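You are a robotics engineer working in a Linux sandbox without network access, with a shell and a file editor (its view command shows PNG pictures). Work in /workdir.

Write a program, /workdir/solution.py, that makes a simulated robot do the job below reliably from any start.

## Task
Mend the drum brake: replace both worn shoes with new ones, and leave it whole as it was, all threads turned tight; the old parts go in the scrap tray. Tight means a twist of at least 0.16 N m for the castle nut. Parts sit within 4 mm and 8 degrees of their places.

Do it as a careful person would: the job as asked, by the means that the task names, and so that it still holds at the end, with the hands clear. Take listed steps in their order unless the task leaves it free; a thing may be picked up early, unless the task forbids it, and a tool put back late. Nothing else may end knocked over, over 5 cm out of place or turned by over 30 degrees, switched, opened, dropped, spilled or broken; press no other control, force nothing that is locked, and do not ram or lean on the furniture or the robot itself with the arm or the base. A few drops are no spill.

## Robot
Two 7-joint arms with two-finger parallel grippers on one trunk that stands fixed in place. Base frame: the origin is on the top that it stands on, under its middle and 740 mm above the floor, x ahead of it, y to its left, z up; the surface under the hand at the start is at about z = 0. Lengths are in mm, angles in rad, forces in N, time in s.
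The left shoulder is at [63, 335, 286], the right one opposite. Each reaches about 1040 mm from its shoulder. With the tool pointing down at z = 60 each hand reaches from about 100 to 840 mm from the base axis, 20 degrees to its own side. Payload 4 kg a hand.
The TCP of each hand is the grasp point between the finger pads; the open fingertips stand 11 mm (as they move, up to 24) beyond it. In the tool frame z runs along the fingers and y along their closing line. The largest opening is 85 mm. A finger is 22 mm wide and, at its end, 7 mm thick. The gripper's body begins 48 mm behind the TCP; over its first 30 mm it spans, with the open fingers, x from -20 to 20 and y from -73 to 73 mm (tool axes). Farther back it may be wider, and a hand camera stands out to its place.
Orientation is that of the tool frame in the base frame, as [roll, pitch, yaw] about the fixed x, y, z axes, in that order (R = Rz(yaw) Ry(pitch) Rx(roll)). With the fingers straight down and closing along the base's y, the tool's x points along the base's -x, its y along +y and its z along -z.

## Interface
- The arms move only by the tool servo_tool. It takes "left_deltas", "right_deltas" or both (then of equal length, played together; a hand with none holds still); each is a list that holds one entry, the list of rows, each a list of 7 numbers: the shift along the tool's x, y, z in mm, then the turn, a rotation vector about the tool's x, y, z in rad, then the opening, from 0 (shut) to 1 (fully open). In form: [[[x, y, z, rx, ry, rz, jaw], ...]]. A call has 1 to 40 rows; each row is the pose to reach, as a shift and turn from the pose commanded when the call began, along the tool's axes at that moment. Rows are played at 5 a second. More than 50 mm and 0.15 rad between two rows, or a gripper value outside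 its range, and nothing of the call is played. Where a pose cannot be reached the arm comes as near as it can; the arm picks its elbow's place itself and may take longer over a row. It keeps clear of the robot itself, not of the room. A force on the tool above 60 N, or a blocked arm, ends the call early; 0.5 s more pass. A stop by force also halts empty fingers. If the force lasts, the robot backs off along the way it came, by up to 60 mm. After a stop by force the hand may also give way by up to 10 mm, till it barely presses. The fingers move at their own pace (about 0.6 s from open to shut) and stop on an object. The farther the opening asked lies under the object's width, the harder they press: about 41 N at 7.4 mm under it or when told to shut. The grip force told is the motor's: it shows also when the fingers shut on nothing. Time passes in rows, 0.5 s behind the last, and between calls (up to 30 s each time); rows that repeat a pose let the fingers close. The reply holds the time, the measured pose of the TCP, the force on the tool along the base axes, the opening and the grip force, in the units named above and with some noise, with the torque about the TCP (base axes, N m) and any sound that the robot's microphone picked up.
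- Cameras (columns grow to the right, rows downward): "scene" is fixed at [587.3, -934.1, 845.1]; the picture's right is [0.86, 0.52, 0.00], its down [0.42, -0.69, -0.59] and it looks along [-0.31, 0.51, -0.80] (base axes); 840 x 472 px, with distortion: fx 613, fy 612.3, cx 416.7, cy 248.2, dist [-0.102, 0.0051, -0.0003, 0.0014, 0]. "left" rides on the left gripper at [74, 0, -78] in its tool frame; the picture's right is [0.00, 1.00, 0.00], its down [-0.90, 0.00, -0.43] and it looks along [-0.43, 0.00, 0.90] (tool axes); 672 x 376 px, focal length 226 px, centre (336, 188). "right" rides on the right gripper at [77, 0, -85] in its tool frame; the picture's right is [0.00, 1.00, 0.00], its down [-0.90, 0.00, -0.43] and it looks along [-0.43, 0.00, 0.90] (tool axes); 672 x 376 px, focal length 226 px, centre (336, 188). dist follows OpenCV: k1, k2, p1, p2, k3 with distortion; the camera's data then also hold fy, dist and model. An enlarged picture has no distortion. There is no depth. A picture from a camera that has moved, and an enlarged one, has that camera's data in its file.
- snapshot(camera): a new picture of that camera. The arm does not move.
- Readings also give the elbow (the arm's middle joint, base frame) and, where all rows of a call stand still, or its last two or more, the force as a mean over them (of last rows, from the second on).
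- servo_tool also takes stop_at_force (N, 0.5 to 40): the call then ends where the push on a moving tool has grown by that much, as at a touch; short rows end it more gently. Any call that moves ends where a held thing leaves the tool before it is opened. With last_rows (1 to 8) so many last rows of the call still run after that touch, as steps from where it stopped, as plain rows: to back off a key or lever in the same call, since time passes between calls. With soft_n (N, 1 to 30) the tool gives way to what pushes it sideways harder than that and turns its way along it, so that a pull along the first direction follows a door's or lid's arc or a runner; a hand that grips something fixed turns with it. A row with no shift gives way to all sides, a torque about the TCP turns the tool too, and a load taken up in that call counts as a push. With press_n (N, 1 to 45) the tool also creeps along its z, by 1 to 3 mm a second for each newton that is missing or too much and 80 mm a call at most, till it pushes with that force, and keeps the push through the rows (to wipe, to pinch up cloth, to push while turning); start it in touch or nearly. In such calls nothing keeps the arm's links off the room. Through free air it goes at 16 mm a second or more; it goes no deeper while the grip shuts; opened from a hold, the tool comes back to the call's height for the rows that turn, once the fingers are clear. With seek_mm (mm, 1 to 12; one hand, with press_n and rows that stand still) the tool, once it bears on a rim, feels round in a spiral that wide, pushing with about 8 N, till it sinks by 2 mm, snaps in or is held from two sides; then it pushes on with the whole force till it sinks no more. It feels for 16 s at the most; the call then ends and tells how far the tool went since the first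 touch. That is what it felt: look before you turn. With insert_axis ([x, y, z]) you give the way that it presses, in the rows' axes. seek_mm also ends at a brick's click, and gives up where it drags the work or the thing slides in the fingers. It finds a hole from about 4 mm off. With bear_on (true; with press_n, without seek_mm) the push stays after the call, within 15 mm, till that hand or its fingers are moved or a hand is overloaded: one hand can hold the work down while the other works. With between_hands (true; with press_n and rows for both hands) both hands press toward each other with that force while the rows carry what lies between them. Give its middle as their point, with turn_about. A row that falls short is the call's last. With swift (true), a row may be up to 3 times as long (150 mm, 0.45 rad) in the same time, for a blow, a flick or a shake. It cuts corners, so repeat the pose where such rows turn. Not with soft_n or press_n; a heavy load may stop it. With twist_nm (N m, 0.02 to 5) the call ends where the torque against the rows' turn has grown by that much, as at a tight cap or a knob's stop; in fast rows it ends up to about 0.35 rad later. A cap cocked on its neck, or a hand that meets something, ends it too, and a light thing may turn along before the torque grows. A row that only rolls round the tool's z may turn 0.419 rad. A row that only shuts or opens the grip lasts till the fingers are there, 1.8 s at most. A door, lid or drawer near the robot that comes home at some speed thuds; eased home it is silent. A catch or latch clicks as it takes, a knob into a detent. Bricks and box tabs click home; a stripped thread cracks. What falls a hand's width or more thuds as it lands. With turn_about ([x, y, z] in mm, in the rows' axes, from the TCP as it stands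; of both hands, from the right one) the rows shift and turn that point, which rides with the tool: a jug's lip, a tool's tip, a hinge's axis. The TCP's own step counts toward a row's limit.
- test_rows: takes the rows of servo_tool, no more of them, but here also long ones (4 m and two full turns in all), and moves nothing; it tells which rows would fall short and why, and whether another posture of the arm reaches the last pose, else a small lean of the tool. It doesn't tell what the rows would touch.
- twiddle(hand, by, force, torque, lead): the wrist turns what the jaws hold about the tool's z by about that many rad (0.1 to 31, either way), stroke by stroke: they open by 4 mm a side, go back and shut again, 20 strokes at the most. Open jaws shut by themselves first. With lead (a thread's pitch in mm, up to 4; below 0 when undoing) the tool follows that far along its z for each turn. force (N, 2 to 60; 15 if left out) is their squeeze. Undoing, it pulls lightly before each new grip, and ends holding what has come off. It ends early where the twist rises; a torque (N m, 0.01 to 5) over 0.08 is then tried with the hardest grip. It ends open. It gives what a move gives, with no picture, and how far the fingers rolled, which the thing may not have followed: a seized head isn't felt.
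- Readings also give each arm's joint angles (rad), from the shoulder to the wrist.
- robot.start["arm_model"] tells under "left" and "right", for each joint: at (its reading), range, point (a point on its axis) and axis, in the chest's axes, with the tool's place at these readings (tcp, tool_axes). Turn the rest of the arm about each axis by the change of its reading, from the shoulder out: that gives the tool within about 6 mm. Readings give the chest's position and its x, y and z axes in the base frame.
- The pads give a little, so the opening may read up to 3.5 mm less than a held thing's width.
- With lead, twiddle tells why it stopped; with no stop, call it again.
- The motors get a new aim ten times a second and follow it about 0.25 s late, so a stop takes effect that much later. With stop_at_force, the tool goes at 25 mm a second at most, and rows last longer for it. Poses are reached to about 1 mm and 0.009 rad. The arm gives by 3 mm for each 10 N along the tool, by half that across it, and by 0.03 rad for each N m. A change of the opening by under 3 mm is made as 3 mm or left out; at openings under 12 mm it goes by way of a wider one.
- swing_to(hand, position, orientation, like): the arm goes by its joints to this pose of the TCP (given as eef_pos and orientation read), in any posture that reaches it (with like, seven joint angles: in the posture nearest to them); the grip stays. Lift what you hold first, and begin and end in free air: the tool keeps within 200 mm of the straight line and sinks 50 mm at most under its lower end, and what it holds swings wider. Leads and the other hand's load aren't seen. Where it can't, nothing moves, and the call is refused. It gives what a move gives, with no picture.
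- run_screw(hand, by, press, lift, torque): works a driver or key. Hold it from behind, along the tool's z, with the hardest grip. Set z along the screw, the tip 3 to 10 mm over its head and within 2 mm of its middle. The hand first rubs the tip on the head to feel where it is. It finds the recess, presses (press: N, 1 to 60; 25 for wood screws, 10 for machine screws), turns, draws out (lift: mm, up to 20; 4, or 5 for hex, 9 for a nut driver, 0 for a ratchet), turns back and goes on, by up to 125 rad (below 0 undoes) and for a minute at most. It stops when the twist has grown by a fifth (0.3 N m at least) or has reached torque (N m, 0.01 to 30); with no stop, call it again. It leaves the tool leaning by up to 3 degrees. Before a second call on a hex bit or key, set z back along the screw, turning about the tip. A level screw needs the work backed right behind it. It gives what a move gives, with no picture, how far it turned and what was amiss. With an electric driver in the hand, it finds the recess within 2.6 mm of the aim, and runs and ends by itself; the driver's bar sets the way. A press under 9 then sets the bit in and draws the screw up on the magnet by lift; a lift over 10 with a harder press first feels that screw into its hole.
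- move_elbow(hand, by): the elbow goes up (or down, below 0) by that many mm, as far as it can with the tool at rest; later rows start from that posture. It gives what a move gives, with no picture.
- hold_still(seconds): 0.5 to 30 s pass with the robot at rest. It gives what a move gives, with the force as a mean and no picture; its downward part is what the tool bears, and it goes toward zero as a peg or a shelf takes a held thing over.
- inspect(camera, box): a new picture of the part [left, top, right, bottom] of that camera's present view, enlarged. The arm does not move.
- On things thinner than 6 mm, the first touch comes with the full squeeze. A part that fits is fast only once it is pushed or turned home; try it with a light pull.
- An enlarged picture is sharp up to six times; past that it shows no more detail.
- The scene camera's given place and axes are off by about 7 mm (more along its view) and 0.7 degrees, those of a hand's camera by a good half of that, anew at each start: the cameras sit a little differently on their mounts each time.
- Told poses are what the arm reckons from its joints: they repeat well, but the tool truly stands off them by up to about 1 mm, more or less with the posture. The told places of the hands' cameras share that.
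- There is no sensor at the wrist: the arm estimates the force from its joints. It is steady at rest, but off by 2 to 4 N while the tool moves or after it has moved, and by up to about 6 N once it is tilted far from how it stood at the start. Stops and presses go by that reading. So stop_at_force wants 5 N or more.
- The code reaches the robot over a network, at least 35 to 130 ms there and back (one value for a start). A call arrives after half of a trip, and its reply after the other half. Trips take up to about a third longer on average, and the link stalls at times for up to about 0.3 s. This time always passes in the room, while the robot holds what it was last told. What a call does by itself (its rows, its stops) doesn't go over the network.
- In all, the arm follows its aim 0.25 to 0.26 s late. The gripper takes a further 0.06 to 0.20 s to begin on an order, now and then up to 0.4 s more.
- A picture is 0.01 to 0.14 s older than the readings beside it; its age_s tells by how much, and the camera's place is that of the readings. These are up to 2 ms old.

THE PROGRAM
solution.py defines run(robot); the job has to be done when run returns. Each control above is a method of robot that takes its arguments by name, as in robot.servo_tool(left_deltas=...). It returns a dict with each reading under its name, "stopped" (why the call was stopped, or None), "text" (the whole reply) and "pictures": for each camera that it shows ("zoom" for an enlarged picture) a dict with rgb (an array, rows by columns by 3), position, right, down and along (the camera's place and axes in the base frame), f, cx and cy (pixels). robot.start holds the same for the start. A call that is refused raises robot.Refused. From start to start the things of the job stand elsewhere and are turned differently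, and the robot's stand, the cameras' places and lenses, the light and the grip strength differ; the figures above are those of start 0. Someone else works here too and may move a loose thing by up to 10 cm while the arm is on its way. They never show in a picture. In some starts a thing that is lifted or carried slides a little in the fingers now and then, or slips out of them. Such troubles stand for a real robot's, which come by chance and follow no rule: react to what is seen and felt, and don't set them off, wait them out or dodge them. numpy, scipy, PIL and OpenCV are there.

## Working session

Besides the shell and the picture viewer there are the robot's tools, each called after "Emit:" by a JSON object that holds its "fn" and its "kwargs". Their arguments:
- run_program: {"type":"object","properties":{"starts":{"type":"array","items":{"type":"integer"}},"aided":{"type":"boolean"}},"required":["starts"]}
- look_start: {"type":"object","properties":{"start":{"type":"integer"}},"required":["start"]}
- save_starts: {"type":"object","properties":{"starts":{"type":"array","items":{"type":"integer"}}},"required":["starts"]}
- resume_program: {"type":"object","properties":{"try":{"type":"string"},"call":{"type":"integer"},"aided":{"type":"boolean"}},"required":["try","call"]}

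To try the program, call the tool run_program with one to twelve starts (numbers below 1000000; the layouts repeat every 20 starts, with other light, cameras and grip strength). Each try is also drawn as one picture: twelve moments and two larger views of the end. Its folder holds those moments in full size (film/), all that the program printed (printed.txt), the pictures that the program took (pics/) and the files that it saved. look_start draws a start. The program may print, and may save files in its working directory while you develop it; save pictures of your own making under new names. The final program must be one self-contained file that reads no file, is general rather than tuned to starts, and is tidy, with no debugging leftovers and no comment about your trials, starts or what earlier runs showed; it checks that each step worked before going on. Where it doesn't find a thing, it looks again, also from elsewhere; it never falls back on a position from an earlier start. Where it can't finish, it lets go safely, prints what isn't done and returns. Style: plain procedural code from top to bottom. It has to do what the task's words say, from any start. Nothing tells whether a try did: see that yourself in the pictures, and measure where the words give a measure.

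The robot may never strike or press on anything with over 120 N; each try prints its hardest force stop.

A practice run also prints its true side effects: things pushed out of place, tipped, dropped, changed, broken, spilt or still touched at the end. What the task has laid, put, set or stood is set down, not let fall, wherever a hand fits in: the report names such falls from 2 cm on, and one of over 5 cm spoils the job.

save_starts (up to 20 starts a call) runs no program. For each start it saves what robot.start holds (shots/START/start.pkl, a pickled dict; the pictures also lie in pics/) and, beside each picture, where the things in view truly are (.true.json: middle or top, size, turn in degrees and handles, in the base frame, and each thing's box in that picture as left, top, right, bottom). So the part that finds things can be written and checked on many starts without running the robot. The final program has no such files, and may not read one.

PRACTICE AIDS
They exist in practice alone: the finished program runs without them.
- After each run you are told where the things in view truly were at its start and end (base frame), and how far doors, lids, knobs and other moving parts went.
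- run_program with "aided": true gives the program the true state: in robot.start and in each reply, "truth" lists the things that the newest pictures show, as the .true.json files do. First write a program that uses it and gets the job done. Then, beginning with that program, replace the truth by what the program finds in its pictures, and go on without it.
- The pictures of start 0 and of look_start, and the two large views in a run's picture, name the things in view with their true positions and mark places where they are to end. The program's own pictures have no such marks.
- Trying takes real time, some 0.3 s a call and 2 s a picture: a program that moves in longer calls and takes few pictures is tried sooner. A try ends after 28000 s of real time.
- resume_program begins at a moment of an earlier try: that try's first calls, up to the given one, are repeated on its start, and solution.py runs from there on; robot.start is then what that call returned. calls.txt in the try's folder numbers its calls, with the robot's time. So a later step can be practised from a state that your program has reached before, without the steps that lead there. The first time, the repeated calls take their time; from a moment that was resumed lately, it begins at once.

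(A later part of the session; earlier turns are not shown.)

```bash
cd /workdir && cat src/40_move.py src/45_plan.py src/50_survey.py
```

```text
# ---------------------------------------------------------------- moving the arm

SHOULDER = np.array([60.0, -330.0, 286.0])
HAND_LENGTH = 309.5
LEAST_STRETCH = 240.0
FINGERS_DOWN = pose(pitch=180)
HIGH = 320.0
MAP_GRID = 2.0
HAND_CAMERA = pose((77, 0, -85), 90, 0, -25.5)


def note(reply):
    """Keep the readings of a reply."""
    STATE['tool'] = pose(reply['right_eef_pos'], *np.degrees(reply['right_orientation'])[::-1])
    STATE['width'] = reply['right_width']
    STATE['force'] = np.array(reply['right_ft_force'])
    STATE['wrist roll'] = math.degrees(reply['right_joint angles'][6])
    return reply


def spin_between(A, B):
    """The part of the turn from A to B that is about the vertical."""
    change = B[..., :3, :3] @ A[:3, :3].T
    return np.degrees(np.arctan2(change[..., 1, 0] - change[..., 0, 1], change[..., 0, 0] + change[..., 1, 1]))


def posture(T):
    """The wrist's distance from the shoulder, and how far the hand is twisted from facing the arm's foot."""
    wrist = T[..., :3, 3] - HAND_LENGTH * T[..., :3, 2] - SHOULDER
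    bearing = np.degrees(np.arctan2(wrist[..., 1], wrist[..., 0]))
    return np.linalg.norm(wrist, axis=-1), wrap(spin_between(FINGERS_DOWN, T) - bearing - 180)


def upright(position, twist):
    """The tool's pose with the fingers straight down and the hand twisted by that much."""
    x, y = position[:2] - SHOULDER[:2]
    return pose(position, math.degrees(math.atan2(y, x)) + 180 + twist) @ FINGERS_DOWN


def way(A, B, step=40.0, turn=8.0):
    """Poses from A to B. The hand turns the way round that keeps the wrist's roll within its range."""
    spin = spin_between(A, B)
    lean = Rotation.from_matrix(pose(yaw=-spin)[:3, :3] @ B[:3, :3] @ A[:3, :3].T).as_rotvec(degrees=True)

    def poses(spin, count):
        return [pose(A[:3, 3] + t * (B[:3, 3] - A[:3, 3]), t * spin) @ nudge([0, 0, 0, *(t * lean)]) @ shifted(A, -A[:3, 3])
                for t in np.arange(count + 1) / count]

    rolls = np.unwrap([posture(T)[1] for T in poses(spin, 12)], period=360)
    spin -= 360 * round(rolls[-1] / 360) + 360 * round((STATE['wrist roll'] - rolls[0]) / 360)
    return poses(spin, math.ceil(max(np.linalg.norm(B[:3, 3] - A[:3, 3]) / step, math.hypot(spin, *lean) / turn, 1)))[1:]


def play(robot, path, **options):
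    """Move the hand through the poses. Gives why it stopped early, or None."""
    path = path + path[-1:]
    for first in range(0, len(path), 20):
        rows = []
        for T in path[first:first + 20]:
            step = np.linalg.inv(STATE['aim']) @ T
            rows.append([*step[:3, 3].tolist(), *Rotation.from_matrix(step[:3, :3]).as_rotvec().tolist(), STATE['jaw'] / 85])
        reply = note(robot.servo_tool(right_deltas=[rows], **options))
        STATE['aim'] = T
        if reply['stopped'] or 'out of reach' in reply['text']:
            STATE['aim'] = STATE['tool']
            return reply['stopped'] or 'out of reach'
    miss = np.linalg.inv(T) @ STATE['tool']
    trust = 0.4 if np.linalg.norm(miss[:3, 3]) < 2.5 else 1.0
    STATE['aim'] = T @ nudge(trust * np.array([*miss[:3, 3], *Rotation.from_matrix(miss[:3, :3]).as_rotvec(degrees=True)]))
    return None


def go(robot, T, step=40.0, **options):
    return play(robot, way(STATE['aim'], T, step), **options)


def set_jaw(robot, opening):
    """Open or shut the fingers, and give the opening that they come to."""
    STATE['jaw'] = float(np.clip(opening, 0, 85))
    play(robot, [STATE['aim']])
    return STATE['width']


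def room(points, skip=None):
    """How far the points stay from the known things, from the bench and from what may stand beside it."""
    cells = np.rint((points[:, :2] - STATE['map'][0, 0, :2]) / MAP_GRID).astype(int).clip(0, len(STATE['map']) - 1)
    least = min(25.0, (points[:, 2] - STATE['heights'][cells[:, 1], cells[:, 0]]).min())
    for name, T in WORLD.items():
        local, extent = carry(np.linalg.inv(T), points), SKINS[kind(name)]
        local = local[((local > extent.min(0) - least) & (local < extent.max(0) + least)).all(1)]
        if name != skip and len(local):
            least = min(least, distance(shape(name), local).min())
    return least


def headroom(T):
    """How far a pose must rise for the hand and its load to pass freely, and for the arm to reach it."""
    points = hand_skin(round(STATE['width']))[::3]
    if STATE['held']:
        points = np.vstack([points, carry(np.linalg.inv(STATE['grip']), SKINS[kind(STATE['held'])])])
    points = carry(T, points)
    rise = max(0.0, 40 - points[:, 2].min())
    while (lack := 13 - room(points + rise * UP)) > 0 or posture(raised(T, rise))[0] < LEAST_STRETCH:
        rise += max(lack, 4)
    return rise


def travel(robot, goal):
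    """Take the hand to a pose: up, round the arm's foot as low as is free, and down. Gives why it stopped, or None."""
    start, step = STATE['aim'], 12.0 if STATE['held'] else 20.0
    path = [start] + way(start, goal, step)
    spokes = np.array([T[:3, 3] - SHOULDER for T in path]) * [1, 1, 0]
    lengths = np.linalg.norm(spokes, axis=1, keepdims=True)
    bends = spokes * (np.linspace(lengths[0], lengths[-1], len(path)) / lengths - 1)
    path = [shifted(T, bend + (min(start[2, 3], goal[2, 3]) - T[2, 3]) * UP) for T, bend in zip(path, bends)]
    rises = np.array([headroom(T) for T in path])
    rises[[0, -1]] = np.maximum(rises[[0, -1]], np.array([start[2, 3], goal[2, 3]]) - path[0][2, 3])
    path = [raised(T, (rises - step * np.abs(np.arange(len(path)) - k)).max()) for k, T in enumerate(path)]
    return play(robot, way(start, path[0], step) + path[:1] + path + path[-1:] * 2 + way(path[-1], goal, step))


def visit(robot, T):
    """Take the hand to a pose, or to the lowest free place above it."""
    return travel(robot, raised(T, headroom(T)))


def look(robot, points=None, margin=6.0):
    """A picture from the hand, enlarged so that it just shows the points."""
    box = [0, 0, 672, 376]
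    if points is not None:
        local = carry(np.linalg.inv(STATE['tool'] @ HAND_CAMERA @ STATE['hand mount']), np.reshape(points, (-1, 3)))
        depth = np.maximum(local[:, 2:], 20)
        pixels, border = local[:, :2] / depth * 226 + [336, 188], margin * 226 / depth
        low, high = (pixels - border).min(0), (pixels + border).max(0)
        half = np.array([336, 188]) * np.clip(((high - low) / [672, 376]).max(), 1 / 6, 1)
        middle = np.clip((low + high) / 2, half, [672, 376] - half)
        box = np.rint([*(middle - half), *(middle + half)]).astype(int).tolist()
    reply = robot.snapshot(camera='right') if box[2] - box[0] > 640 else robot.inspect(camera='right', box=box)
    picture = reply['pictures'].get('zoom') or reply['pictures']['right']
    return make_view(picture, STATE['tool'], STATE['width'])


# ---------------------------------------------------------------- choosing a grip and a place

def grips(width, opening, places, pitches, depths, makeshift=False):
    """Tool poses in a part's frame. The fingers close along each place's y, with their tips each depth past it."""
    return [dict(pose=place @ pose(yaw=turn) @ FINGERS_DOWN @ pose(pitch=pitch) @ pose((0, 0, depth - tip_reach(width))),
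                 width=width, opening=opening, makeshift=makeshift, cost=0.4 * rank + 2 * makeshift)
            for place in places for turn in (0, 180) for pitch in pitches for rank, depth in enumerate(depths)]


ALL_ROUND = range(-180, 180, 15)
NUT_FLATS, NUT_CORNERS = ([pose((0, 0, 6), yaw) for yaw in range(first, 180, 60)] for first in (30, 0))
WASHER_RIM, DRUM_HUB = ([pose((0, 0, z), yaw) for yaw in range(0, 180, 15)] for z in (3, 46))
GRIPS = dict(
    nut=grips(24, 38, NUT_FLATS, [0], [4.5]) + grips(24, 36, NUT_FLATS, ALL_ROUND, [7, 4, 1, -2], True)
    + grips(28, 38, NUT_CORNERS, ALL_ROUND, [7, 4, 1, -2], True),
    washer=grips(30, 42, WASHER_RIM, [0], [2]) + grips(30, 38, WASHER_RIM, ALL_ROUND, [7, 2, -1], True),
    drum=grips(40, 58, DRUM_HUB, [-8, 0, 8], [8]) + grips(40, 54, DRUM_HUB, [-30, -15, 0, 15, 30], [6, 2], True),
    spring=grips(12, 17, [pose((x, 0, 0), roll=roll) for x in (-12, -6, 0, 6, 12) for roll in range(-30, 31, 6)],
                 [-21, -14, -7, 0, 7, 14, 21], [3, 1.2])
    + grips(12, 17, [pose((x, 0, 0), roll=roll) for x in (-14, 0, 14) for roll in range(-120, 121, 12)],
            [-20, 0, 20], [3, 1.2], True),
    shoe=grips(10, 18, [pose(56.3 * unit(a) + 14 * UP, a + 90) for a in (-12, 0, 12)], [-30, -24, -18, -9, 0, 9, 18, 24, 30], [2])
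    + grips(10, 18, [pose(56.3 * unit(a) + 16 * UP, a + 90) for a in (-20, 0, 20)], range(-60, 61, 15), [2], True)
    + grips(26, 36, [pose(49 * unit(a) + 3 * UP, a + 90) for a in range(-50, 51, 25)], ALL_ROUND, [6], True)
    + grips(22, 32, [pose(56 * unit(a) + 11 * UP, a, 0, 90) for a in range(-60, 61, 20)], ALL_ROUND, [6], True))


def strain(T, openings):
    """How awkward tool poses are for the arm; infinite where it cannot take them."""
    stretch, twist = posture(T)
    lean = np.degrees(np.arccos(np.clip(-T[..., 2, 2], -1, 1)))
    tips = T[..., 2, 3] + 22 * T[..., 2, 2] - 11 * np.abs(T[..., 2, 0]) - (openings / 2 + 7) * np.abs(T[..., 2, 1])
    cost = (lean / 25) ** 2 + (twist / 110) ** 2 + (np.maximum(290 - stretch, 0) / 50) ** 2
    return np.where((stretch > LEAST_STRETCH) & (stretch < 700) & (lean < 48) & (np.abs(twist) < 150) & (tips > 0), cost, np.inf)


def tightness(T, grip, skip):
    """A cost for how narrowly the hand gets to a pose and away, along its fingers and straight up."""
    wide, shut = hand_skin(grip['opening']), hand_skin(grip['width'])
    least = room(carry(T, shut), skip[0]) + 2.5
    for back in (0, 3, 10, 20, 32, 46, 60):
        if least < 1.5 + 1.2 * (back == 0):
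            return np.inf
        least = min(least, room(carry(T, wide - back * UP), skip[1]) + 2.5 * (back == 0), room(carry(T, shut) + (back + 3) * UP, skip[0]))
    return 1.5 * max(4 - least, 0) + 0.1 * max(10 - least, 0) if least > 1.5 else np.inf


def plan(name, goals, makeshift=False):
    """The best grip and goal for moving a part, or None. goals are (cost, pose)."""
    choice = [grip for grip in GRIPS[kind(name)] if makeshift or not grip['makeshift']]
    G, openings, costs = (np.array([grip[key] for grip in choice]) for key in ('pose', 'opening', 'cost'))
    costs = costs + strain(WORLD[name] @ G, openings)
    usable = np.flatnonzero(np.isfinite(costs))
    totals = np.array([cost + costs[usable] + strain(goal @ G[usable], openings[usable]) for cost, goal in goals])
    taking, best, least, checks = {}, None, np.inf, 1500
    for flat in np.argsort(totals, axis=None):
        row, column = divmod(flat, len(usable))
        if totals[row, column] >= least or checks <= 0:
            break
        grip, goal = choice[usable[column]], goals[row][1]
        if column not in taking:
            taking[column], checks = tightness(WORLD[name] @ grip['pose'], grip, (name, None)), checks - 1
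        if totals[row, column] + taking[column] < least:
            total, checks = totals[row, column] + taking[column] + tightness(goal @ grip['pose'], grip, (name, name)), checks - 1
            if total < least - 0.3:
                best, least, checks = (grip, goal), total, min(checks, 100)
    return best


def standing(name, turn, place):
    """A part's pose when it is turned like that, with its middle over the place and its lowest point on it."""
    points = carry(turn, SKINS[kind(name)])
    return shifted(turn, place - [*carry(turn, middle(name))[:2], points[:, 2].min()])


def free_places(name, count):
    """Places on bare bench with room for a part, as (cost, point): near it, and far from edges and other things."""
    points = STATE['map'][::6, ::6].reshape(-1, 3).astype(float)
    margin = STATE['inland'][::6, ::6].ravel() - girth(name)
    things = others(name) + [(DRUM, T) for T in STATE['kept for the drum'] if name != 'drum']
    gap = np.min([distance(solids, carry(np.linalg.inv(T), points + 5 * UP)) for solids, T in things], 0) - girth(name)
    costs = np.linalg.norm(points - carry(WORLD[name], middle(name)) * [1, 1, 0], axis=1) / 100 \
        + np.maximum(60 - margin, 0) / 25 + np.maximum(38 - gap, 0) / 10 \
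        + np.maximum(290 - np.linalg.norm((points - SHOULDER)[:, :2], axis=1), 0) / 30
    costs[(margin < 8) | (gap < 12)] = np.inf
    places = []
    while len(places) < count and np.isfinite(costs.min()):
        places.append((costs.min(), points[costs.argmin()]))
        costs[np.linalg.norm(points - places[-1][1], axis=1) < 30] = np.inf
    return places


def bench_goals(name):
    """Upright poses for a part on the bench. A spring may also lie rolled a little."""
    return [(cost, standing(name, pose(yaw=yaw, roll=roll), place)) for cost, place in free_places(name, 8)
            for yaw in range(0, 360, 30) for roll in ((-20, 0, 20) if kind(name) == 'spring' else (0,))]


def tray_goals(name):
    """Poses for a shoe in the tray, the ones off its middle first so that another finds room."""
    goals = []
    for x, y, yaw in itertools.product(range(-45, 46, 15), range(-45, 46, 15), range(0, 360, 30)):
        T = WORLD['tray'] @ standing(name, pose(yaw=yaw), np.array([x, y, 4.0]))
        points = carry(np.linalg.inv(WORLD['tray']) @ T, SKINS['shoe'])
        if (np.abs(points[:, :2]) < [75, 70]).all():
            crowded = room(carry(T, SKINS['shoe']) + 6 * UP, name) < 5
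            goals.append((8 * crowded - math.hypot(x, y) / 15, raised(T, 27 * crowded)))
    return goals


def regrip_plan(name, goals):
    """A move to the bench that turns a part so that it can be taken to one of the goals, or at least nearer to upright."""
    fitting = np.array([grip['pose'] for grip in GRIPS[kind(name)] if not grip['makeshift'] and any(
        np.isfinite(strain(goal @ grip['pose'], grip['opening'])) and np.isfinite(tightness(goal @ grip['pose'], grip, (name, name)))
        for _, goal in goals[:12])]).reshape(-1, 4, 4)
    upright_goals = [(cost + strain(T @ fitting, 18).min(initial=np.inf), T) for cost, T in bench_goals(name)]
    turn = shifted(WORLD[name], -WORLD[name][:3, 3])
    tipped = [nudge([0, 0, 0, *(angle * unit(axis))]) @ turn for axis in range(0, 360, 15) for angle in (30, 45, 60, 75)]
    tipped = sorted((T for T in tipped if tilt_of(T) < tilt_of(turn) - 15), key=tilt_of)[:24]
    return plan(name, upright_goals, True) or plan(name, [
        (cost + tilt_of(T) / 6, standing(name, pose(yaw=yaw) @ T, place + 5 * UP))
        for cost, place in free_places(name, 3) for T in tipped for yaw in range(0, 360, 45)], True)


# ---------------------------------------------------------------- the first look round

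CLOSED_BRAKE = PLATE + [dict(s, z=(s['z'][0] + STACK['drum'], s['z'][1] + STACK['drum'])) for s in DRUM[:3]]


def turns(period, step, z=0.0):
    return [pose((0, 0, z), yaw) for yaw in np.arange(0, period, step)]


def calibrate(views, T):
    """Find how the hand camera sits on its mount, and the brake with its drum, washer and nut. Gives the fit's quality."""
    seen = [fit([view], CLOSED_BRAKE, T, T, (14, 14, 12, 0, 0, 3))[0] for view in views]
    A = np.vstack([np.hstack([-view['told'][:3, :3], np.eye(3, 2)]) for view in views])
    misses, weights = np.concatenate([U[:3, 3] - T[:3, 3] for U in seen]), np.ones(len(A))
    for _ in range(6):
        x = np.linalg.lstsq(A * weights[:, None], misses * weights, rcond=None)[0]
        weights = 1 / np.hypot(1.5, misses - A @ x)
    STATE['hand mount'] = STATE['hand mount'] @ pose(x[:3])
    WORLD['brake'] = shifted(T, (*x[3:], 0)) @ pose(yaw=np.median([yaw_of(np.linalg.inv(T) @ U) for U in seen]))
    for name, z in STACK.items():
        WORLD[name] = WORLD['brake'] @ pose((0, 0, z))
    names = ['brake', *STACK]
    for widths in ((2, 1.3, 0.8, 0.5), (0.6, 0.4, 0.25, 0.25)):
        for name, period in (('drum', 72), ('nut', 60)):
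            WORLD[name] = best_of(fit(views, shape(name), WORLD[name] @ U, WORLD[name], (0, 0, 0, 0, 0, 8), others(name))
                                  for U in turns(period, 12))[0]
        mount, brake = STATE['hand mount'], WORLD['brake']
        lines = [dict(trace(view, shape(name), WORLD[name], others(name)), pose=np.linalg.inv(brake) @ WORLD[name])
                 for view in views for name in names]

        def place(x):
            STATE['hand mount'] = mount @ nudge(x[:6])
            return [project(line['view'], carry(brake @ pose(x[6:9], x[9]) @ line['pose'], line['points'])) for line in lines]

        x, share = settle(lines, place, np.zeros(10), np.array([3, 3, 3, 0.6, 0.6, 0.6, 3, 3, 0.03, 2]), widths)
        place(x)
        for name in names:
            WORLD[name] = brake @ pose(x[6:9], x[9]) @ np.linalg.inv(brake) @ WORLD[name]
    return share


def map_bench(views):
    """Bare bench is where the wood's grain in two pictures agrees. Beyond it anything may stand, the taller the farther."""
    def blur(image, width):
        return cv2.GaussianBlur(image, (0, 0), width)

    points, grains = ground_grid(WORLD['brake'][:3, 3], 480, MAP_GRID), []
    for view in views:
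        pixels = project(view, points)
        image, seen = sample(shades(view), pixels).mean(-1), unhidden(view, pixels)
        grain = blur(image, 0.6) - blur(image, 2)
        grains.append((seen * grain / np.sqrt(blur(grain * grain, 2) + 1e-5), seen))
    bench = np.any([(blur(a * b, 7) > 0.4 * np.sqrt(blur(a * a, 7) * blur(b * b, 7) + 1e-3)) & sees_a & sees_b
                    for (a, sees_a), (b, sees_b) in itertools.combinations(grains, 2)], 0)
    for solids, T in others():
        bench |= distance(solids, carry(np.linalg.inv(T), points + 3 * UP)) < 28
    patches = label(bench)[0]
    bench = patches == patches[len(points) // 2, len(points) // 2]
    STATE.update(map=points, inland=distance_transform_edt(np.pad(bench, 1))[1:-1, 1:-1] * MAP_GRID,
                 heights=np.minimum(2.5 * MAP_GRID * distance_transform_edt(~bench), 290))


def find_brake(robot):
    """Look at the brake from all round, from high up and from close by. Gives the wide pictures."""
    first = [make_view(robot.start['pictures']['scene']), make_view(robot.start['pictures']['right'], STATE['tool'], 85)]
    go(robot, raised(STATE['aim'], max(0, HIGH - STATE['aim'][2, 3])))
    set_jaw(robot, 0)
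    for bearing in (0, -40, 40, -80):
        score, T = best_of((spot([view], CLOSED_BRAKE, turns(90, 5), SHOULDER + (250, 0, 0), 450, 3)[0] for view in first), 0)
        if score > 0.31:
            centre, wide, near = T[:3, 3], [], []
            go(robot, upright(centre + HIGH * UP, 0))
            for twist in (-135, -45, 45, 135):
                go(robot, upright(centre + HIGH * UP, twist) @ pose((100, 0, 0)))
                wide.append(look(robot))
            score, T = spot(wide, CLOSED_BRAKE, turns(90, 3), centre, 50, 2)[0]
        if score > 0.28:
            centre = T[:3, 3]
            go(robot, upright(centre + HIGH * UP, 135))
            for twist, side in ((135, 35), (45, -35), (-45, 35), (-135, -35)):
                go(robot, upright(centre + 180 * UP, twist) @ pose((-10, side, 0)))
                near.append(look(robot, centre + 70 * UP, 85))
            if calibrate(near + wide, T) > 0.5:
                return wide
            STATE['hand mount'] = np.eye(4)
        go(robot, raised(STATE['aim'], HIGH - STATE['aim'][2, 3]))
        go(robot, upright(SHOULDER * [1, 1, 0] + 350 * unit(bearing) + HIGH * UP, 90))
        first = [look(robot), make_view(robot.snapshot(camera='scene')['pictures']['scene'])]
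    raise Stuck('the brake was not found')


def survey(robot):
    """Find the brake, the scrap tray, the two new shoes and the bare bench."""
    WORLD['arm'] = pose(SHOULDER * [1, 1, 0])
    views = find_brake(robot)
    centre = WORLD['brake'][:3, 3]
    for bearing in (45, 135, 225, 315):
        for name, period in (('tray', 180), ('first new shoe', 360), ('second new shoe', 360)):
            if name not in WORLD:
                matches = []
                for score, T in spot(views, shape(name), turns(period, 5), centre, 430, 2.5, 5):
                    T, quality = fit(views, shape(name), T, T, (5, 5, 0, 0, 0, 10), others())
                    matches.append((T, (score + quality) * (not clashes(name, T))))
                T, score = best_of(matches)
                if score > (1.0 if name == 'tray' else 0.8):
                    WORLD[name] = T
        if len(WORLD) == 8:
            return map_bench(views)
        go(robot, raised(STATE['aim'], HIGH - STATE['aim'][2, 3]))
        for twist in (-90, 90):
            go(robot, upright(centre + 130 * unit(bearing) + HIGH * UP, twist))
            views.append(look(robot))
    raise Stuck('the scrap tray or a new shoe was not found')


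def inner_parts(brake):
    """Where the worn shoes and the springs belong on a brake."""
    return {f'{which} {name}': brake @ pose(yaw=yaw) @ pose(place) for which, yaw in (('first', 0), ('second', 180))
            for name, place in (('worn shoe', (0, 0, 45)), ('spring', (0, 30.2, 66)))}


def look_inside(robot):
    """Find which way round the shoes and springs lie in the open brake."""
    brake, views = WORLD['brake'], []
    for twist in (-45, 45, 135, -135):
        visit(robot, upright(brake[:3, 3] + 165 * UP, twist) @ pose((-25, 0, 0)))
        views.append(look(robot, brake[:3, 3] + 60 * UP, 70))
        trials = []
        for turned in (brake, brake @ pose(yaw=90)):
            WORLD.update(inner_parts(turned), brake=turned)
            fits = {name: fit(views, shape(name), T, T, (3, 3, 0, 0, 0, 3), others(name)) for name, T in inner_parts(turned).items()}
            trials.append(({'brake': turned, **{name: T for name, (T, _) in fits.items()}}, np.mean([q for _, q in fits.values()])))
        found, quality = best_of(trials)
        WORLD.update(found)
        if quality > GOOD_FIT:
            return
    raise Stuck('the shoes and springs were not found in the brake')
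```

```bash
cd /workdir && cat src/55_find.py src/60_handle.py src/70_job.py dev/trace.py dev/sv.py dev/lib.py dev/g4.py dev/t8.py
```

```text
# ---------------------------------------------------------------- finding a part again

def level_frame(name, T):
    return pose(carry(T, middle(name)), yaw_of(T))


def glance(robot, name):
    """Look whether a part lies where it is thought to. Corrects its pose, and tells whether it was close by."""
    T = WORLD[name]
    view = look(robot, carry(T, SKINS[kind(name)]), 8)
    reach = (5, 5, 0, 12 * (kind(name) == 'spring'), 0, 6 * (kind(name) != 'washer'))
    found, quality = fit([view], shape(name), T, level_frame(name, T), reach, others(name))
    if quality > GOOD_FIT:
        WORLD[name] = found
    return quality > GOOD_FIT and apart(name, T, found) < 5


def search(robot, name):
    raise Stuck(f'the {name} was not found')


# ---------------------------------------------------------------- taking and putting

STAND_BACK = pose((0, 0, -60))
VIEWPOINT = pose((-30, 0, -75))


def holding():
    """Whether the part is still between the fingers. One that has left them is thought to lie under the hand."""
    if STATE['held'] and STATE['width'] < 5:
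        WORLD[STATE['held']], STATE['held'] = held_pose(), None
    return STATE['held'] is not None


def held_pose():
    return STATE['tool'] @ np.linalg.inv(STATE['grip'])


def let_go(robot, opening):
    """Open the fingers and draw them back."""
    if STATE['held']:
        WORLD[STATE['held']], STATE['held'] = held_pose(), None
    set_jaw(robot, opening)
    go(robot, STATE['aim'] @ STAND_BACK, 8)


def on_spindle(T):
    return np.linalg.norm(carry(np.linalg.inv(WORLD['brake']), T[:3, 3])[:2]) < 3 and tilt_of(T) < 8


def turn_nut(robot, by, torque):
    """Turn the nut with the wrist until the robot tells why it stopped."""
    for _ in range(6):
        reply = note(robot.twiddle(hand='right', by=by, force=25, lead=math.copysign(1.5, by), torque=torque))
        STATE['aim'] = STATE['tool']
        if 'off its thread' in reply['text'] or 'twist' in (reply['stopped'] or ''):
            break
    return reply['stopped'] or ''


def take(robot, name, grip):
    """Grip a part and lift it clear; the nut is unscrewed first. Tells whether it is in the hand."""
    at = WORLD[name] @ grip['pose']
    go(robot, at @ STAND_BACK, 20)
    go(robot, at, 4, stop_at_force=7)
    if np.linalg.norm(STATE['tool'][:3, 3] - at[:3, 3]) < 2.5:
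        if name == 'nut' and on_spindle(WORLD[name]):
            turn_nut(robot, -31, 1.0)
        if abs(set_jaw(robot, 0) - grip['width']) < 4:
            STATE['held'], STATE['grip'] = name, np.linalg.inv(WORLD.pop(name)) @ at
            if not go(robot, raised(STATE['aim'], headroom(STATE['aim'])), 5, stop_at_force=20) or not holding():
                return holding()
    let_go(robot, grip['opening'])
    return False


def check_grip(robot):
    """Look how the part sits between the fingers, where it may have slid or swung."""
    name, T = STATE['held'], held_pose()
    view = look(robot, carry(T, SKINS[kind(name)]), 8)
    pads = STATE['tool'] @ pose((0, 0, 20))
    flat, flat_quality = fit([view], shape(name), T, pose(pads[:3, 3]), (2.5, 2.5, 0, 0, 0, 3 * (name != 'washer')))
    swung, _ = fit([view], shape(name), flat, pads, (6, 0, 6, 0, 10, 0))
    free, quality = fit([view], shape(name), swung, pads, (1.5, 1.5, 1.5, 2, 2, 2 * (name != 'washer')))
    T, quality = best_of([(flat, flat_quality), (free, quality - 0.06)])
    if quality > 0.4:
        STATE['grip'] = np.linalg.inv(T) @ STATE['tool']


def lower(robot, goal, force):
    """Bring the held part straight down on a pose until it bears. Gives how far above it that is."""
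    go(robot, raised(goal, held_pose()[2, 3] - goal[2, 3]) @ STATE['grip'], 10)
    go(robot, raised(goal, -3) @ STATE['grip'], 2.5, stop_at_force=force)
    return held_pose()[2, 3] - goal[2, 3]


def put(robot, grip, goal, fitted):
    """Carry the held part to a pose and set it down. A part that is fitted over pins is felt into place."""
    name = STATE['held']
    if name == 'nut' and fitted:
        goal = raised(goal, 15.5)
    above = raised(goal @ STATE['grip'], headroom(goal @ STATE['grip']))
    travel(robot, above)
    for side in (0, 0, 1, 2, 3, 4) if fitted else (0,):
        if holding():
            check_grip(robot)
            height = lower(robot, shifted(goal, unit(90 * side) * (side > 0)), 10 if fitted else 6)
        if not holding():
            return
        if height < 2.5 or not fitted or side == 4:
            break
        go(robot, raised(STATE['aim'], above[2, 3] - STATE['aim'][2, 3]), 5)
    if name == 'nut' and fitted:
        STATE['tight'] = turn_nut(robot, 31, 0.3)
    let_go(robot, grip['opening'])


def move(robot, name, goals, arrived, fitted=False):
    """Bring a part to one of the poses that goals() gives, until a look shows that it has arrived."""
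    for _ in range(12):
        direct = plan(name, goals()) or (None if fitted else plan(name, goals(), True))
        choice = direct or regrip_plan(name, goals())
        if not choice:
            raise Stuck(f'there is no way to grip the {name}')
        grip, goal = choice
        STATE['jaw'] = grip['opening']
        visit(robot, WORLD[name] @ grip['pose'] @ VIEWPOINT)
        if not glance(robot, name):
            search(robot, name)
        else:
            if take(robot, name, grip):
                put(robot, grip, goal, fitted and direct)
            visit(robot, STATE['aim'] @ pose((-30, 0, -15)))
            if not glance(robot, name):
                search(robot, name)
        if arrived(WORLD[name]):
            return
    raise Stuck(f'the {name} could not be brought to its place')


# ---------------------------------------------------------------- the job

def park(robot, name):
    """Lay a part on free bench."""
    def parked(T):
        points = carry(T, SKINS[kind(name)])
        return points[:, 2].min() < 3 and tilt_of(T) < (35 if kind(name) == 'spring' else 6) and room(points + 12 * UP, name) > 5

    move(robot, name, lambda: bench_goals(name), parked)


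def in_tray(T):
    points = carry(np.linalg.inv(WORLD['tray']) @ T, SKINS['shoe'])
    return (np.abs(points[:, :2]) < [85, 80]).all() and points[:, 2].min() < 30


def scrap(robot, name):
    """Lay a worn shoe in the scrap tray."""
    move(robot, name, lambda: tray_goals(name), in_tray)


def refit(robot, name, seats, play):
    """Put a part on one of its seats, to within that play."""
    move(robot, name, lambda: [(k, T) for k, T in enumerate(seats)], lambda T: min(apart(name, T, U) for U in seats) < play, True)


def spring_seats(shoes, side):
    """A spring's two ways to lie on the pins of the shoes as they stand."""
    a, b = carry(WORLD[shoes[0]], (33.2, 30.2 * side, 21)), carry(WORLD[shoes[1]], (33.2, -30.2 * side, 21))
    yaw = math.degrees(math.atan2(*(side * (a - b))[1::-1]))
    return [pose((a + b) / 2, yaw + turn) for turn in (0, 180)]


def run(robot):
    STATE.update({'hand mount': np.eye(4), 'held': None, 'kept for the drum': [], 'jaw': 85.0})
    WORLD.clear()
    note(robot.start)
    STATE['aim'] = STATE['tool']
    survey(robot)
    homes = {name: WORLD[name] for name in STACK}
    WORLD.update(inner_parts(WORLD['brake']))
    STATE['kept for the drum'] = [pose(place) for _, place in free_places('drum', 1)]
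    for name in ('nut', 'washer', 'drum'):
        park(robot, name)
    STATE['kept for the drum'] = []
    look_inside(robot)
    for name in ('first spring', 'second spring'):
        park(robot, name)
    seats = [WORLD['first worn shoe'], WORLD['second worn shoe']]
    for name in ('first worn shoe', 'second worn shoe'):
        scrap(robot, name)
    shoes = ['first new shoe', 'second new shoe']
    for name, seat in zip(shoes, seats):
        refit(robot, name, [seat], 1.5)
    for name, side in (('first spring', 1), ('second spring', -1)):
        refit(robot, name, spring_seats(shoes, side), 3)
    for name in ('drum', 'washer'):
        refit(robot, name, [homes[name]], 2.5)
    move(robot, 'nut', lambda: [(0, homes['nut'])], lambda T: STATE.get('tight'), True)
    visit(robot, upright(WORLD['brake'][:3, 3] + 250 * UP, 0))


# ---- debugging wrappers (development only)
import pickle, time, copy
np.set_printoptions(suppress=True, linewidth=220)
S = {'n': 0, 'calls': 0, 'truth': []}
def say(T):
    return 'None' if T is None else '%s y%.1f t%.1f' % (T[:3, 3].round(1), yaw_of(T), tilt_of(T))
def tr(name):
    T = WORLD[name] if name in WORLD else held_pose(); c = carry(T, middle(name))
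    L = [t for t in S['truth'] if kind(name) in t['name'] and 'centre' in t and 'plate' not in t['name']]
    if not L: return ''
    t = min(L, key=lambda t: np.linalg.norm(c - t['centre']))
    return ' TRUE d%s y%s t%s' % ((c - t['centre']).round(1), t['yaw'], t.get('tilt'))
def log(*a): print('%3d %4.0f' % (S['calls'], S.get('clock', 0)), *a, flush=True)
def wrapfn(name, after):
    f = globals()[name]
    def g(*a, **k):
        S['q'] = [] if name in ('glance', 'check_grip', 'look_inside') else S.get('q', []); t0 = time.process_time()
        r = f(*a, **k); S['dt'] = time.process_time() - t0; after(r, *a, **k); return r
    globals()[name] = g
def qs(): return 'q ' + ' '.join('%.2f' % q for q in S['q'][-8:]) + ' v%d' % S['n']
wrapfn('fit', lambda r, *a, **k: S['q'].append(r[1]))
def _look(v, *a, **k):
    S['n'] += 1
    pickle.dump(dict(v, world=dict(WORLD), mount=STATE['hand mount'], held=STATE.get('held'), grip=STATE.get('grip'), truth=S['truth']), open('v%03d.pkl' % S['n'], 'wb'))
wrapfn('look', _look)
wrapfn('glance', lambda r, robot, name: log('  glance', name, bool(r), say(WORLD[name]), qs(), tr(name)))
def _cg(r, robot):
    D = np.linalg.inv(S['G0'] @ pose((0, 0, 20))) @ STATE['grip'] @ pose((0, 0, 20))
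    log('  grip', D[:3, 3].round(1), Rotation.from_matrix(D[:3, :3]).as_rotvec(degrees=True).round(1), qs(), 'w', STATE['width'], tr(STATE['held']))
wrapfn('check_grip', _cg)
def _take(r, robot, name, grip): S['G0'] = STATE.get('grip'); log('  take', name, r, 'w', STATE['width'], 'z %.0f' % STATE['tool'][2, 3])
wrapfn('take', _take)
wrapfn('lower', lambda r, *a: log('  lower %.1f' % r, 'F', STATE['force']))
def _plan(r, name, goals, makeshift=False):
    if r is None: return log('plan', name, 'NONE', len(goals), '%.0fs' % S['dt'])
    g, goal = r; A, B = WORLD[name] @ g['pose'], goal @ g['pose']
    log('plan', name, 'to', say(goal), 'G', g['pose'][:3, 3].round(0), g['pose'][:3, 2].round(2), 'mk' * g['makeshift'], 'post', np.round(posture(A)), np.round(posture(B)), 'tight %.1f %.1f' % (tightness(A, g, (name, None)), tightness(B, g, (name, name))), '%.0fs' % S['dt'])
wrapfn('plan', _plan)
wrapfn('calibrate', lambda r, *a: log('calibrate %.2f' % r, say(WORLD['brake']), STATE['hand mount'][:3, 3].round(1)))
wrapfn('survey', lambda r, *a: log('survey', *[n + ' ' + say(WORLD[n]) for n in WORLD if 'new' in n or n == 'tray']))
wrapfn('look_inside', lambda r, *a: log('inside', qs(), *[(np.linalg.inv(T) @ WORLD[n])[:2, 3].round(1).tolist() + [round(yaw_of(np.linalg.inv(T) @ WORLD[n]), 1)] for n, T in inner_parts(WORLD['brake']).items()]))
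wrapfn('search', lambda r, robot, name: log('  SEARCH', name, say(WORLD[name]), '%.0fs' % S['dt'], tr(name)))
_move = move
def move(robot, name, *a, **k):
    pickle.dump((dict(WORLD), {k: v.astype(np.float32) if k in ('inland', 'heights') else v for k, v in STATE.items() if k != 'map'}), open('s%03d.pkl' % S['calls'], 'wb'))
    return _move(robot, name, *a, **k)
def hook(robot):
    for name in ('servo_tool', 'twiddle', 'inspect', 'snapshot', 'hold_still', 'move_elbow', 'swing_to', 'test_rows'):
        def wrapcall(f, name):
            def g(*a, **k):
                r = f(*a, **k); S['calls'] += 1; S['clock'] = r.get('clock', S.get('clock', 0))
                if r.get('pictures'): S['truth'] = r.get('truth', [])
                extra = [l for l in r['text'].split('\n') if not l.startswith(('left_', 'right_', 'clock', 'chest', 'right joints', 'stopped', 'truth'))] if not r.get('pictures') else []
                if name == 'twiddle': log('    twiddle', k['by'], r['right_eef_pos'], 'w', r['right_width'], 'M', r['right_moment'], r['stopped'], extra)
                elif extra or (r['stopped'] and 'force on the tool changed' not in r['stopped']): log('    !', (r['stopped'] or '')[:90], str(extra)[:200], r.get('right_eef_pos'))
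                if 'right_elbow' in r and (r['right_elbow'][2] < 520 or abs(wrap(STATE['wrist roll'] - posture(STATE['tool'])[1])) > 80) and S['calls'] > S.get('warned', 0) + 8:
                    S['warned'] = S['calls']; log('    elbow', r['right_elbow'], np.degrees(r['right_joint angles']).round(0))
                return r
            return g
        setattr(robot, name, wrapcall(getattr(robot, name), name))
_run = run
def run(robot):
    hook(robot); _run(robot)
from lib import *
def load(run, k):
    v=pickle.load(open(glob.glob('/workdir/runs/%s*/v%03d.pkl'%(run,k))[0],'rb')); WORLD.clear(); WORLD.update(v['world']); STATE['hand mount']=v['mount']; return v
if __name__=='__main__':
    ims=[]
    for k in map(int,sys.argv[3:]):
        v=load(sys.argv[1],k)
        items=[(shape(v['held']),v['tool']@np.linalg.inv(v['grip']))] if v['held'] else []
        im=draw(v,items); cv2.putText(im,'v%d'%k,(4,16),0,0.6,(0,255,255),2); ims.append(im)
    mont(ims,'tmp/a.png',int(sys.argv[2]))
# loads the source pieces for offline work
import math, functools, glob, pickle, sys, time, numpy as np, cv2
from scipy.spatial.transform import Rotation
from scipy.ndimage import maximum_filter1d
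np.set_printoptions(suppress=True, linewidth=220)
for _f in sorted(glob.glob('/workdir/src/*.py')):
    exec(compile(open(_f).read(), _f, 'exec'))
STATE['hand mount'] = np.eye(4)
from pk import mont
def oldview(f):
    p = pickle.load(open(f, 'rb')); T = np.eye(4); T[:3, :3] = p['R']; T[:3, 3] = p['p']
    return make_view(p, T, p['w'])
def draw(view, items, k=1, fingers=False):
    im = cv2.resize(view['rgb'][..., ::-1], None, fx=k, fy=k, interpolation=cv2.INTER_CUBIC).copy()
    for n, (solids, T) in enumerate(items):
        l = trace(view, solids, T, [it for m, it in enumerate(items) if m != n], gap=max(0.4, 5 * pixel_size(view, T[:3, 3]) / k))
        for u in project(view, carry(T, l['points'])):
            cv2.circle(im, tuple(((u + 0.5) * k * 16 - 8).astype(int)), 12, (255, 0, 255), -1, cv2.LINE_AA, 4)
    if fingers:
        cs, _ = cv2.findContours(cv2.resize(finger_mask(view), None, fx=k, fy=k), cv2.RETR_LIST, cv2.CHAIN_APPROX_NONE); cv2.drawContours(im, cs, -1, (0, 255, 255), 1)
    return im
def newview(f):
    return pickle.load(open(f, 'rb'))
def views(run):
    return {int(f.split('/')[-1][1:3]): newview(f) for f in sorted(glob.glob(f'/workdir/runs/{run}*/v*.pkl'))}
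import json
def truth(n):
    T = {}
    for c in ('scene', 'right', 'left'):
        for t in json.load(open(f'/workdir/shots/{n}/pics/000_{c}.true.json'))['things']:
            T[(t['name'], str(t.get('centre', t.get('top'))))] = t
    return list(T.values())
def true_of(n, name):
    return [t for t in truth(n) if name in t['name']]
SET = [0, 2, 4, 5, 6, 7, 11, 14, 16, 17, 18, 19]
from lib import *
I=np.eye(4)
things=[(SPINDLE,I),(ANCHORS+BACKPLATE,I),(SHOE,pose((0,0,45))),(SHOE,pose((0,0,45),180))]
def clr(T,w):
    P=carry(T,np.vstack([skin([s],1.5) for s in finger_solids(w)])) if w not in C else carry(T,C[w])
    return [distance(s,carry(np.linalg.inv(U),P)).min() for s,U in things]
C={w:np.vstack([skin([s],2.0) for s in finger_solids(w)]) for w in (15.5,)}
seat=pose((0,30.2,66))
for roll in (0,3,6,9,12):
    out=[]
    for s in (-18,-15,-12,-9,9,12,15,18):
        for pitch in (10,14,18,22,26,30):
            for depth in (0,1.2,2.5):
                G=pose((s,0,0),roll=-roll)@FINGERS_DOWN@pose(pitch=pitch*np.sign(s))@pose((0,0,depth-tip_reach(12)))
                if G[0,2]*s>0: G=pose((s,0,0),roll=-roll)@FINGERS_DOWN@pose(pitch=-pitch*np.sign(s))@pose((0,0,depth-tip_reach(12)))
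                c=clr(seat@G,15.5); bench=carry(G,C[15.5])[:,2].min()+5.8
                out.append((min(c),s,pitch,depth,np.round(c,1).tolist(),round(bench,1),G[:3,2].round(2).tolist()))
    out.sort(reverse=True); print('roll',roll)
    for o in out[:3]+[o for o in out if o[3]>1][:3]: print('   %.1f'%o[0],*o[1:])
from lib import *
from t5 import SET2
def say(T): return '%s y%.0f' % (T[:3, 3].round(0), yaw_of(T))
def do(name, goals, fitted=False):
    t0=time.time(); r=plan(name,goals); tag=''
    if r is None:
        r=regrip_plan(name,goals); tag='REGRIP'
        if r is None: print('  ',name,'NONE'); return
        WORLD[name]=r[1]; r=plan(name,goals,not fitted)
        if r is None: print('  ',name,'NONE after regrip'); return
    g,goal=r; A,B=WORLD[name]@g['pose'],goal@g['pose']
    if len(sys.argv)<3 or tag or time.time()-t0>8 or name=='drum': print('  ',name,tag,say(goal),'G',g['pose'][:3,3].round(0),g['pose'][:3,2].round(2),'mk'*g['makeshift'],np.round(posture(A)),np.round(posture(B)),'tight %.1f %.1f'%(tightness(A,g,(name,None)),tightness(B,g,(name,name))),'%.0fs'%(time.time()-t0))
    WORLD[name]=goal
for n in map(int,sys.argv[1:]):
    W,St=pickle.load(open('tmp/sur%d.pkl'%n,'rb')); WORLD.clear(); WORLD.update(W); STATE.update(St); print(n)
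    WORLD['brake']=WORLD['brake']@pose(yaw=-90); WORLD.update(inner_parts(WORLD['brake'])); H=dict(WORLD)
    STATE['kept for the drum']=[]; STATE['kept for the drum']=[pose(p) for _,p in free_places('drum',1)]
    for name in ('nut','washer','drum','first spring','second spring'):
        do(name,bench_goals(name))
        if name=='drum': STATE['kept for the drum']=[]
    for name in ('first worn shoe','second worn shoe'): do(name,tray_goals(name))
    for k in ('first','second'): do(k+' new shoe',[(0,H[k+' worn shoe'])],True)
    for name in ('first spring','second spring'): do(name,[(0,H[name]),(1,H[name]@pose(yaw=180))],True)
    for name in ('drum','washer','nut'): do(name,[(0,H[name])],True)
```

```bash
cd /workdir && ls runs/018_start23 | tr '\n' ' ' && grep -n -i spring runs/018_start23/printed.txt | cut -c1-220
```

```text
calls.txt film film.png pics printed.txt s021.pkl s040.pkl s055.pkl s072.pkl s087.pkl s111.pkl s127.pkl s143.pkl s159.pkl s175.pkl solution.py v001.pkl v002.pkl v003.pkl v004.pkl v005.pkl v006.pkl v007.pkl v008.pkl v009.pkl v010.pkl v011.pkl v012.pkl v013.pkl v014.pkl v015.pkl v016.pkl v017.pkl v018.pkl v019.pkl v020.pkl v021.pkl v022.pkl v023.pkl v024.pkl v025.pkl v026.pkl v027.pkl v028.pkl v029.pkl v030.pkl v031.pkl v032.pkl v033.pkl v034.pkl v035.pkl v036.pkl v037.pkl v038.pkl v039.pkl v040.pkl v041.pkl v042.pkl v043.pkl v044.pkl v045.pkl v046.pkl 25: 72  376 plan first spring to [ 321.3 -203.8    5.7] y-150.0 t20.0 G [-9.  7. 22.] [ 0.12 -0.31 -0.94]  post [277.   4.] [340.   2.] tight 2.9 0.5 2s
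26: 74  382   glance first spring True [ 275.8 -417.1   66. ] y135.2 t0.8 q 0.80 v19  TRUE d[-0.2 -0.1  0. ] y-45.0 t0
27: 78  391   take first spring True w 12.4 z 147
30: 87  410   glance first spring True [ 324.3 -204.3    4.4] y-149.9 t12.7 q 0.68 v21  TRUE d[ 0.3 -0.3 -1.6] y30.0 t0
31: 87  410 plan second spring to [ 573.3 -431.8    5.7] y0.0 t20.0 G [ 6.  7. 22.] [-0.   -0.31 -0.95]  post [350. -49.] [534.  12.] tight 3.2 0.3 2s
32: 89  417   glance second spring True [ 318.1 -375.    66. ] y-45.1 t0.3 q 0.71 v22  TRUE d[ 0.1 -0.   0. ] y-45.0 t0
33: 94  427   take second spring False w 16.8 z 145
34: 96  429   glance second spring True [ 316.8 -376.    66. ] y-45.2 t1.4 q 0.71 v23  TRUE d[-0.2 -0.   0. ] y-45.0 t0
35: 96  429 plan second spring to [ 573.3 -431.8    5.7] y0.0 t20.0 G [12.  7. 22.] [-0.   -0.31 -0.95]  post [357. -49.] [540.  12.] tight 3.4 0.3 2s
36: 98  434   glance second spring True [ 317.2 -375.9   66. ] y-45.1 t0.3 q 0.75 v24  TRUE d[0.2 0.1 0. ] y-45.0 t0
37:102  444   take second spring True w 11.6 z 152
40:111  463   glance second spring True [ 574.7 -433.6    6.2] y0.4 t21.4 q 0.63 v26  TRUE d[ 0.7 -0.6  0.2] y0.0 t45
65:175  603 plan first spring to [ 275.8 -417.    66.2] y135.0 t0.0 G [-3.  7. 22.] [ 0.12 -0.31 -0.94]  post [340.  10.] [272.   4.] tight 2.6 2.6 3s
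66:178  614   glance first spring True [ 324.1 -204.1    4.4] y-149.8 t7.0 q 0.76 v39  TRUE d[ 0.1 -0.1 -1.6] y30.0 t0
67:182  623   take first spring True w 12.4 z 69
80:217  697   glance first spring False [ 280.4 -420.9   67.5] y137.2 t3.3 q 0.64 v46  TRUE d[-0.6  2.1 -2.5] y-45.0 t7
90:    refit(robot, name, spring_seats(shoes, side), 3)
104:<run_path>.Stuck: the first spring was not found
```

View /workdir/start0/pics/000_scene.png

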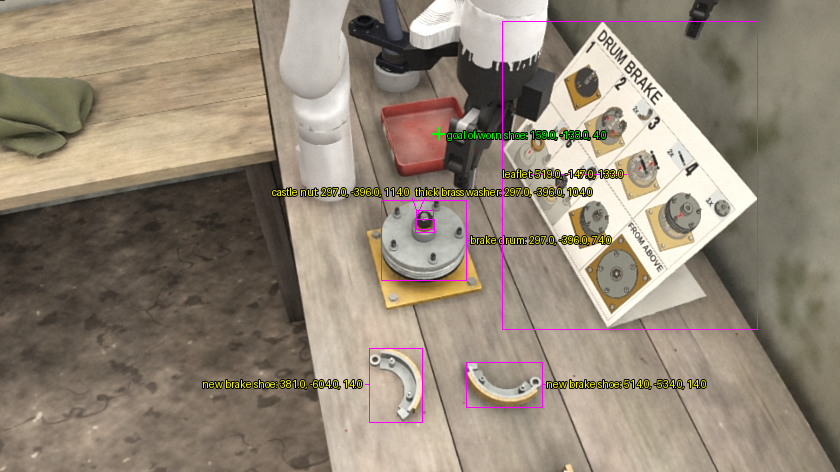

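```bash
cd /workdir && sed -n 25,42p runs/018_start23/printed.txt | cut -c1-220; sed -n 64,82p runs/018_start23/printed.txt | cut -c1-220; python3 dev/sv.py 018 2 19 20 21 25 26 39 40 41
```

```text
 72  376 plan first spring to [ 321.3 -203.8    5.7] y-150.0 t20.0 G [-9.  7. 22.] [ 0.12 -0.31 -0.94]  post [277.   4.] [340.   2.] tight 2.9 0.5 2s
 74  382   glance first spring True [ 275.8 -417.1   66. ] y135.2 t0.8 q 0.80 v19  TRUE d[-0.2 -0.1  0. ] y-45.0 t0
 78  391   take first spring True w 12.4 z 147
 81  398   grip [2.8 0.3 1. ] [ 0.8  0.3 -0. ] q 0.49 0.68 0.69 v20 w 12.4  TRUE d[-1.7 -0.9 -2.5] y30.0 t24
 83  404   lower -1.4 F [ 0.1 -0.6  2.2]
 87  410   glance first spring True [ 324.3 -204.3    4.4] y-149.9 t12.7 q 0.68 v21  TRUE d[ 0.3 -0.3 -1.6] y30.0 t0
 87  410 plan second spring to [ 573.3 -431.8    5.7] y0.0 t20.0 G [ 6.  7. 22.] [-0.   -0.31 -0.95]  post [350. -49.] [534.  12.] tight 3.2 0.3 2s
 89  417   glance second spring True [ 318.1 -375.    66. ] y-45.1 t0.3 q 0.71 v22  TRUE d[ 0.1 -0.   0. ] y-45.0 t0
 94  427   take second spring False w 16.8 z 145
 96  429   glance second spring True [ 316.8 -376.    66. ] y-45.2 t1.4 q 0.71 v23  TRUE d[-0.2 -0.   0. ] y-45.0 t0
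 96  429 plan second spring to [ 573.3 -431.8    5.7] y0.0 t20.0 G [12.  7. 22.] [-0.   -0.31 -0.95]  post [357. -49.] [540.  12.] tight 3.4 0.3 2s
 98  434   glance second spring True [ 317.2 -375.9   66. ] y-45.1 t0.3 q 0.75 v24  TRUE d[0.2 0.1 0. ] y-45.0 t0
102  444   take second spring True w 11.6 z 152
105  452   grip [ 0.5  0.  -0. ] [ 0.  -0.  -0.1] q 0.60 0.62 0.59 v25 w 11.6  TRUE d[-0.8  0.3 -0.6] y0.0 t31
107  457   lower 0.5 F [-2.   0.  -2.3]
111  463   glance second spring True [ 574.7 -433.6    6.2] y0.4 t21.4 q 0.63 v26  TRUE d[ 0.7 -0.6  0.2] y0.0 t45
111  463 plan first worn shoe to [ 217.  -193.9    4. ] y135.3 t0.0 G [ 54. -19.  35.] [ 0.06  0.3  -0.95]  post [308.  26.] [323. -15.] tight 1.9 0.0 1s
114  470   glance first worn shoe True [ 296.9 -396.7   45. ] y135.1 t0.0 q 0.82 v27  TRUE d[ 0.2  0.  -0.3] y135.0 t0
175  603   glance second new shoe True [ 296.8 -395.1   45.2] y-45.2 t0.1 q 0.88 v38  TRUE d[-0.6  0.  -0.1] y-45.0 t0
175  603 plan first spring to [ 275.8 -417.    66.2] y135.0 t0.0 G [-3.  7. 22.] [ 0.12 -0.31 -0.94]  post [340.  10.] [272.   4.] tight 2.6 2.6 3s
178  614   glance first spring True [ 324.1 -204.1    4.4] y-149.8 t7.0 q 0.76 v39  TRUE d[ 0.1 -0.1 -1.6] y30.0 t0
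182  623   take first spring True w 12.4 z 69
185  630   grip [ 1.9  0.2 -0.3] [0.  0.  0.1] q 0.56 0.59 0.58 v40 w 12.4  TRUE d[-0.4  2.2 -3.4] y-44.0 t13
188  637   lower 4.3 F [ 0.4 -1.5  0.5]
190  640   grip [ 3.   0.2 -0.4] [-0.  -0.1 -0.3] q 0.51 0.58 0.56 v41 w 12.0  TRUE d[-0.8  3.3 -4.5] y-45.0 t23
193  648   lower 3.8 F [0.9 0.4 1.7]
195  651   grip [ 5.2  0.1 -0.7] [0.1 0.2 0.6] q 0.45 0.49 0.44 v42 w 11.6  TRUE d[-2.8  5.2 -4. ] y-45.0 t23
198  659   lower 3.1 F [-0.7 -0.9 -0.6]
200  662   grip [ 3.3  0.4 -0.7] [ 0.3  1.5 -0.3] q 0.40 0.50 0.49 v43 w 11.6  TRUE d[-1.   3.8 -4.7] y-46.0 t23
203  670   lower 3.9 F [-0.9 -0.3 -1.5]
205  673   grip [ 2.5  0.4 -0.6] [ 0.2  1.3 -1.1] q 0.40 0.50 0.45 v44 w 11.6  TRUE d[-1.   3.5 -4.5] y-45.0 t24
208  680   lower 4.1 F [ 0.1 -0.7 -0.7]
210  683   grip [ 5.8  0.4 -1. ] [ 0.3  1.5 -0.4] q 0.54 0.57 0.52 v45 w 11.6  TRUE d[-2.9  5.5 -4.9] y-44.0 t25
213  691   lower 1.3 F [ 1.  -1.9 -0.5]
217  697   glance first spring False [ 280.4 -420.9   67.5] y137.2 t3.3 q 0.64 v46  TRUE d[-0.6  2.1 -2.5] y-45.0 t7
Traceback (most recent call last):
```

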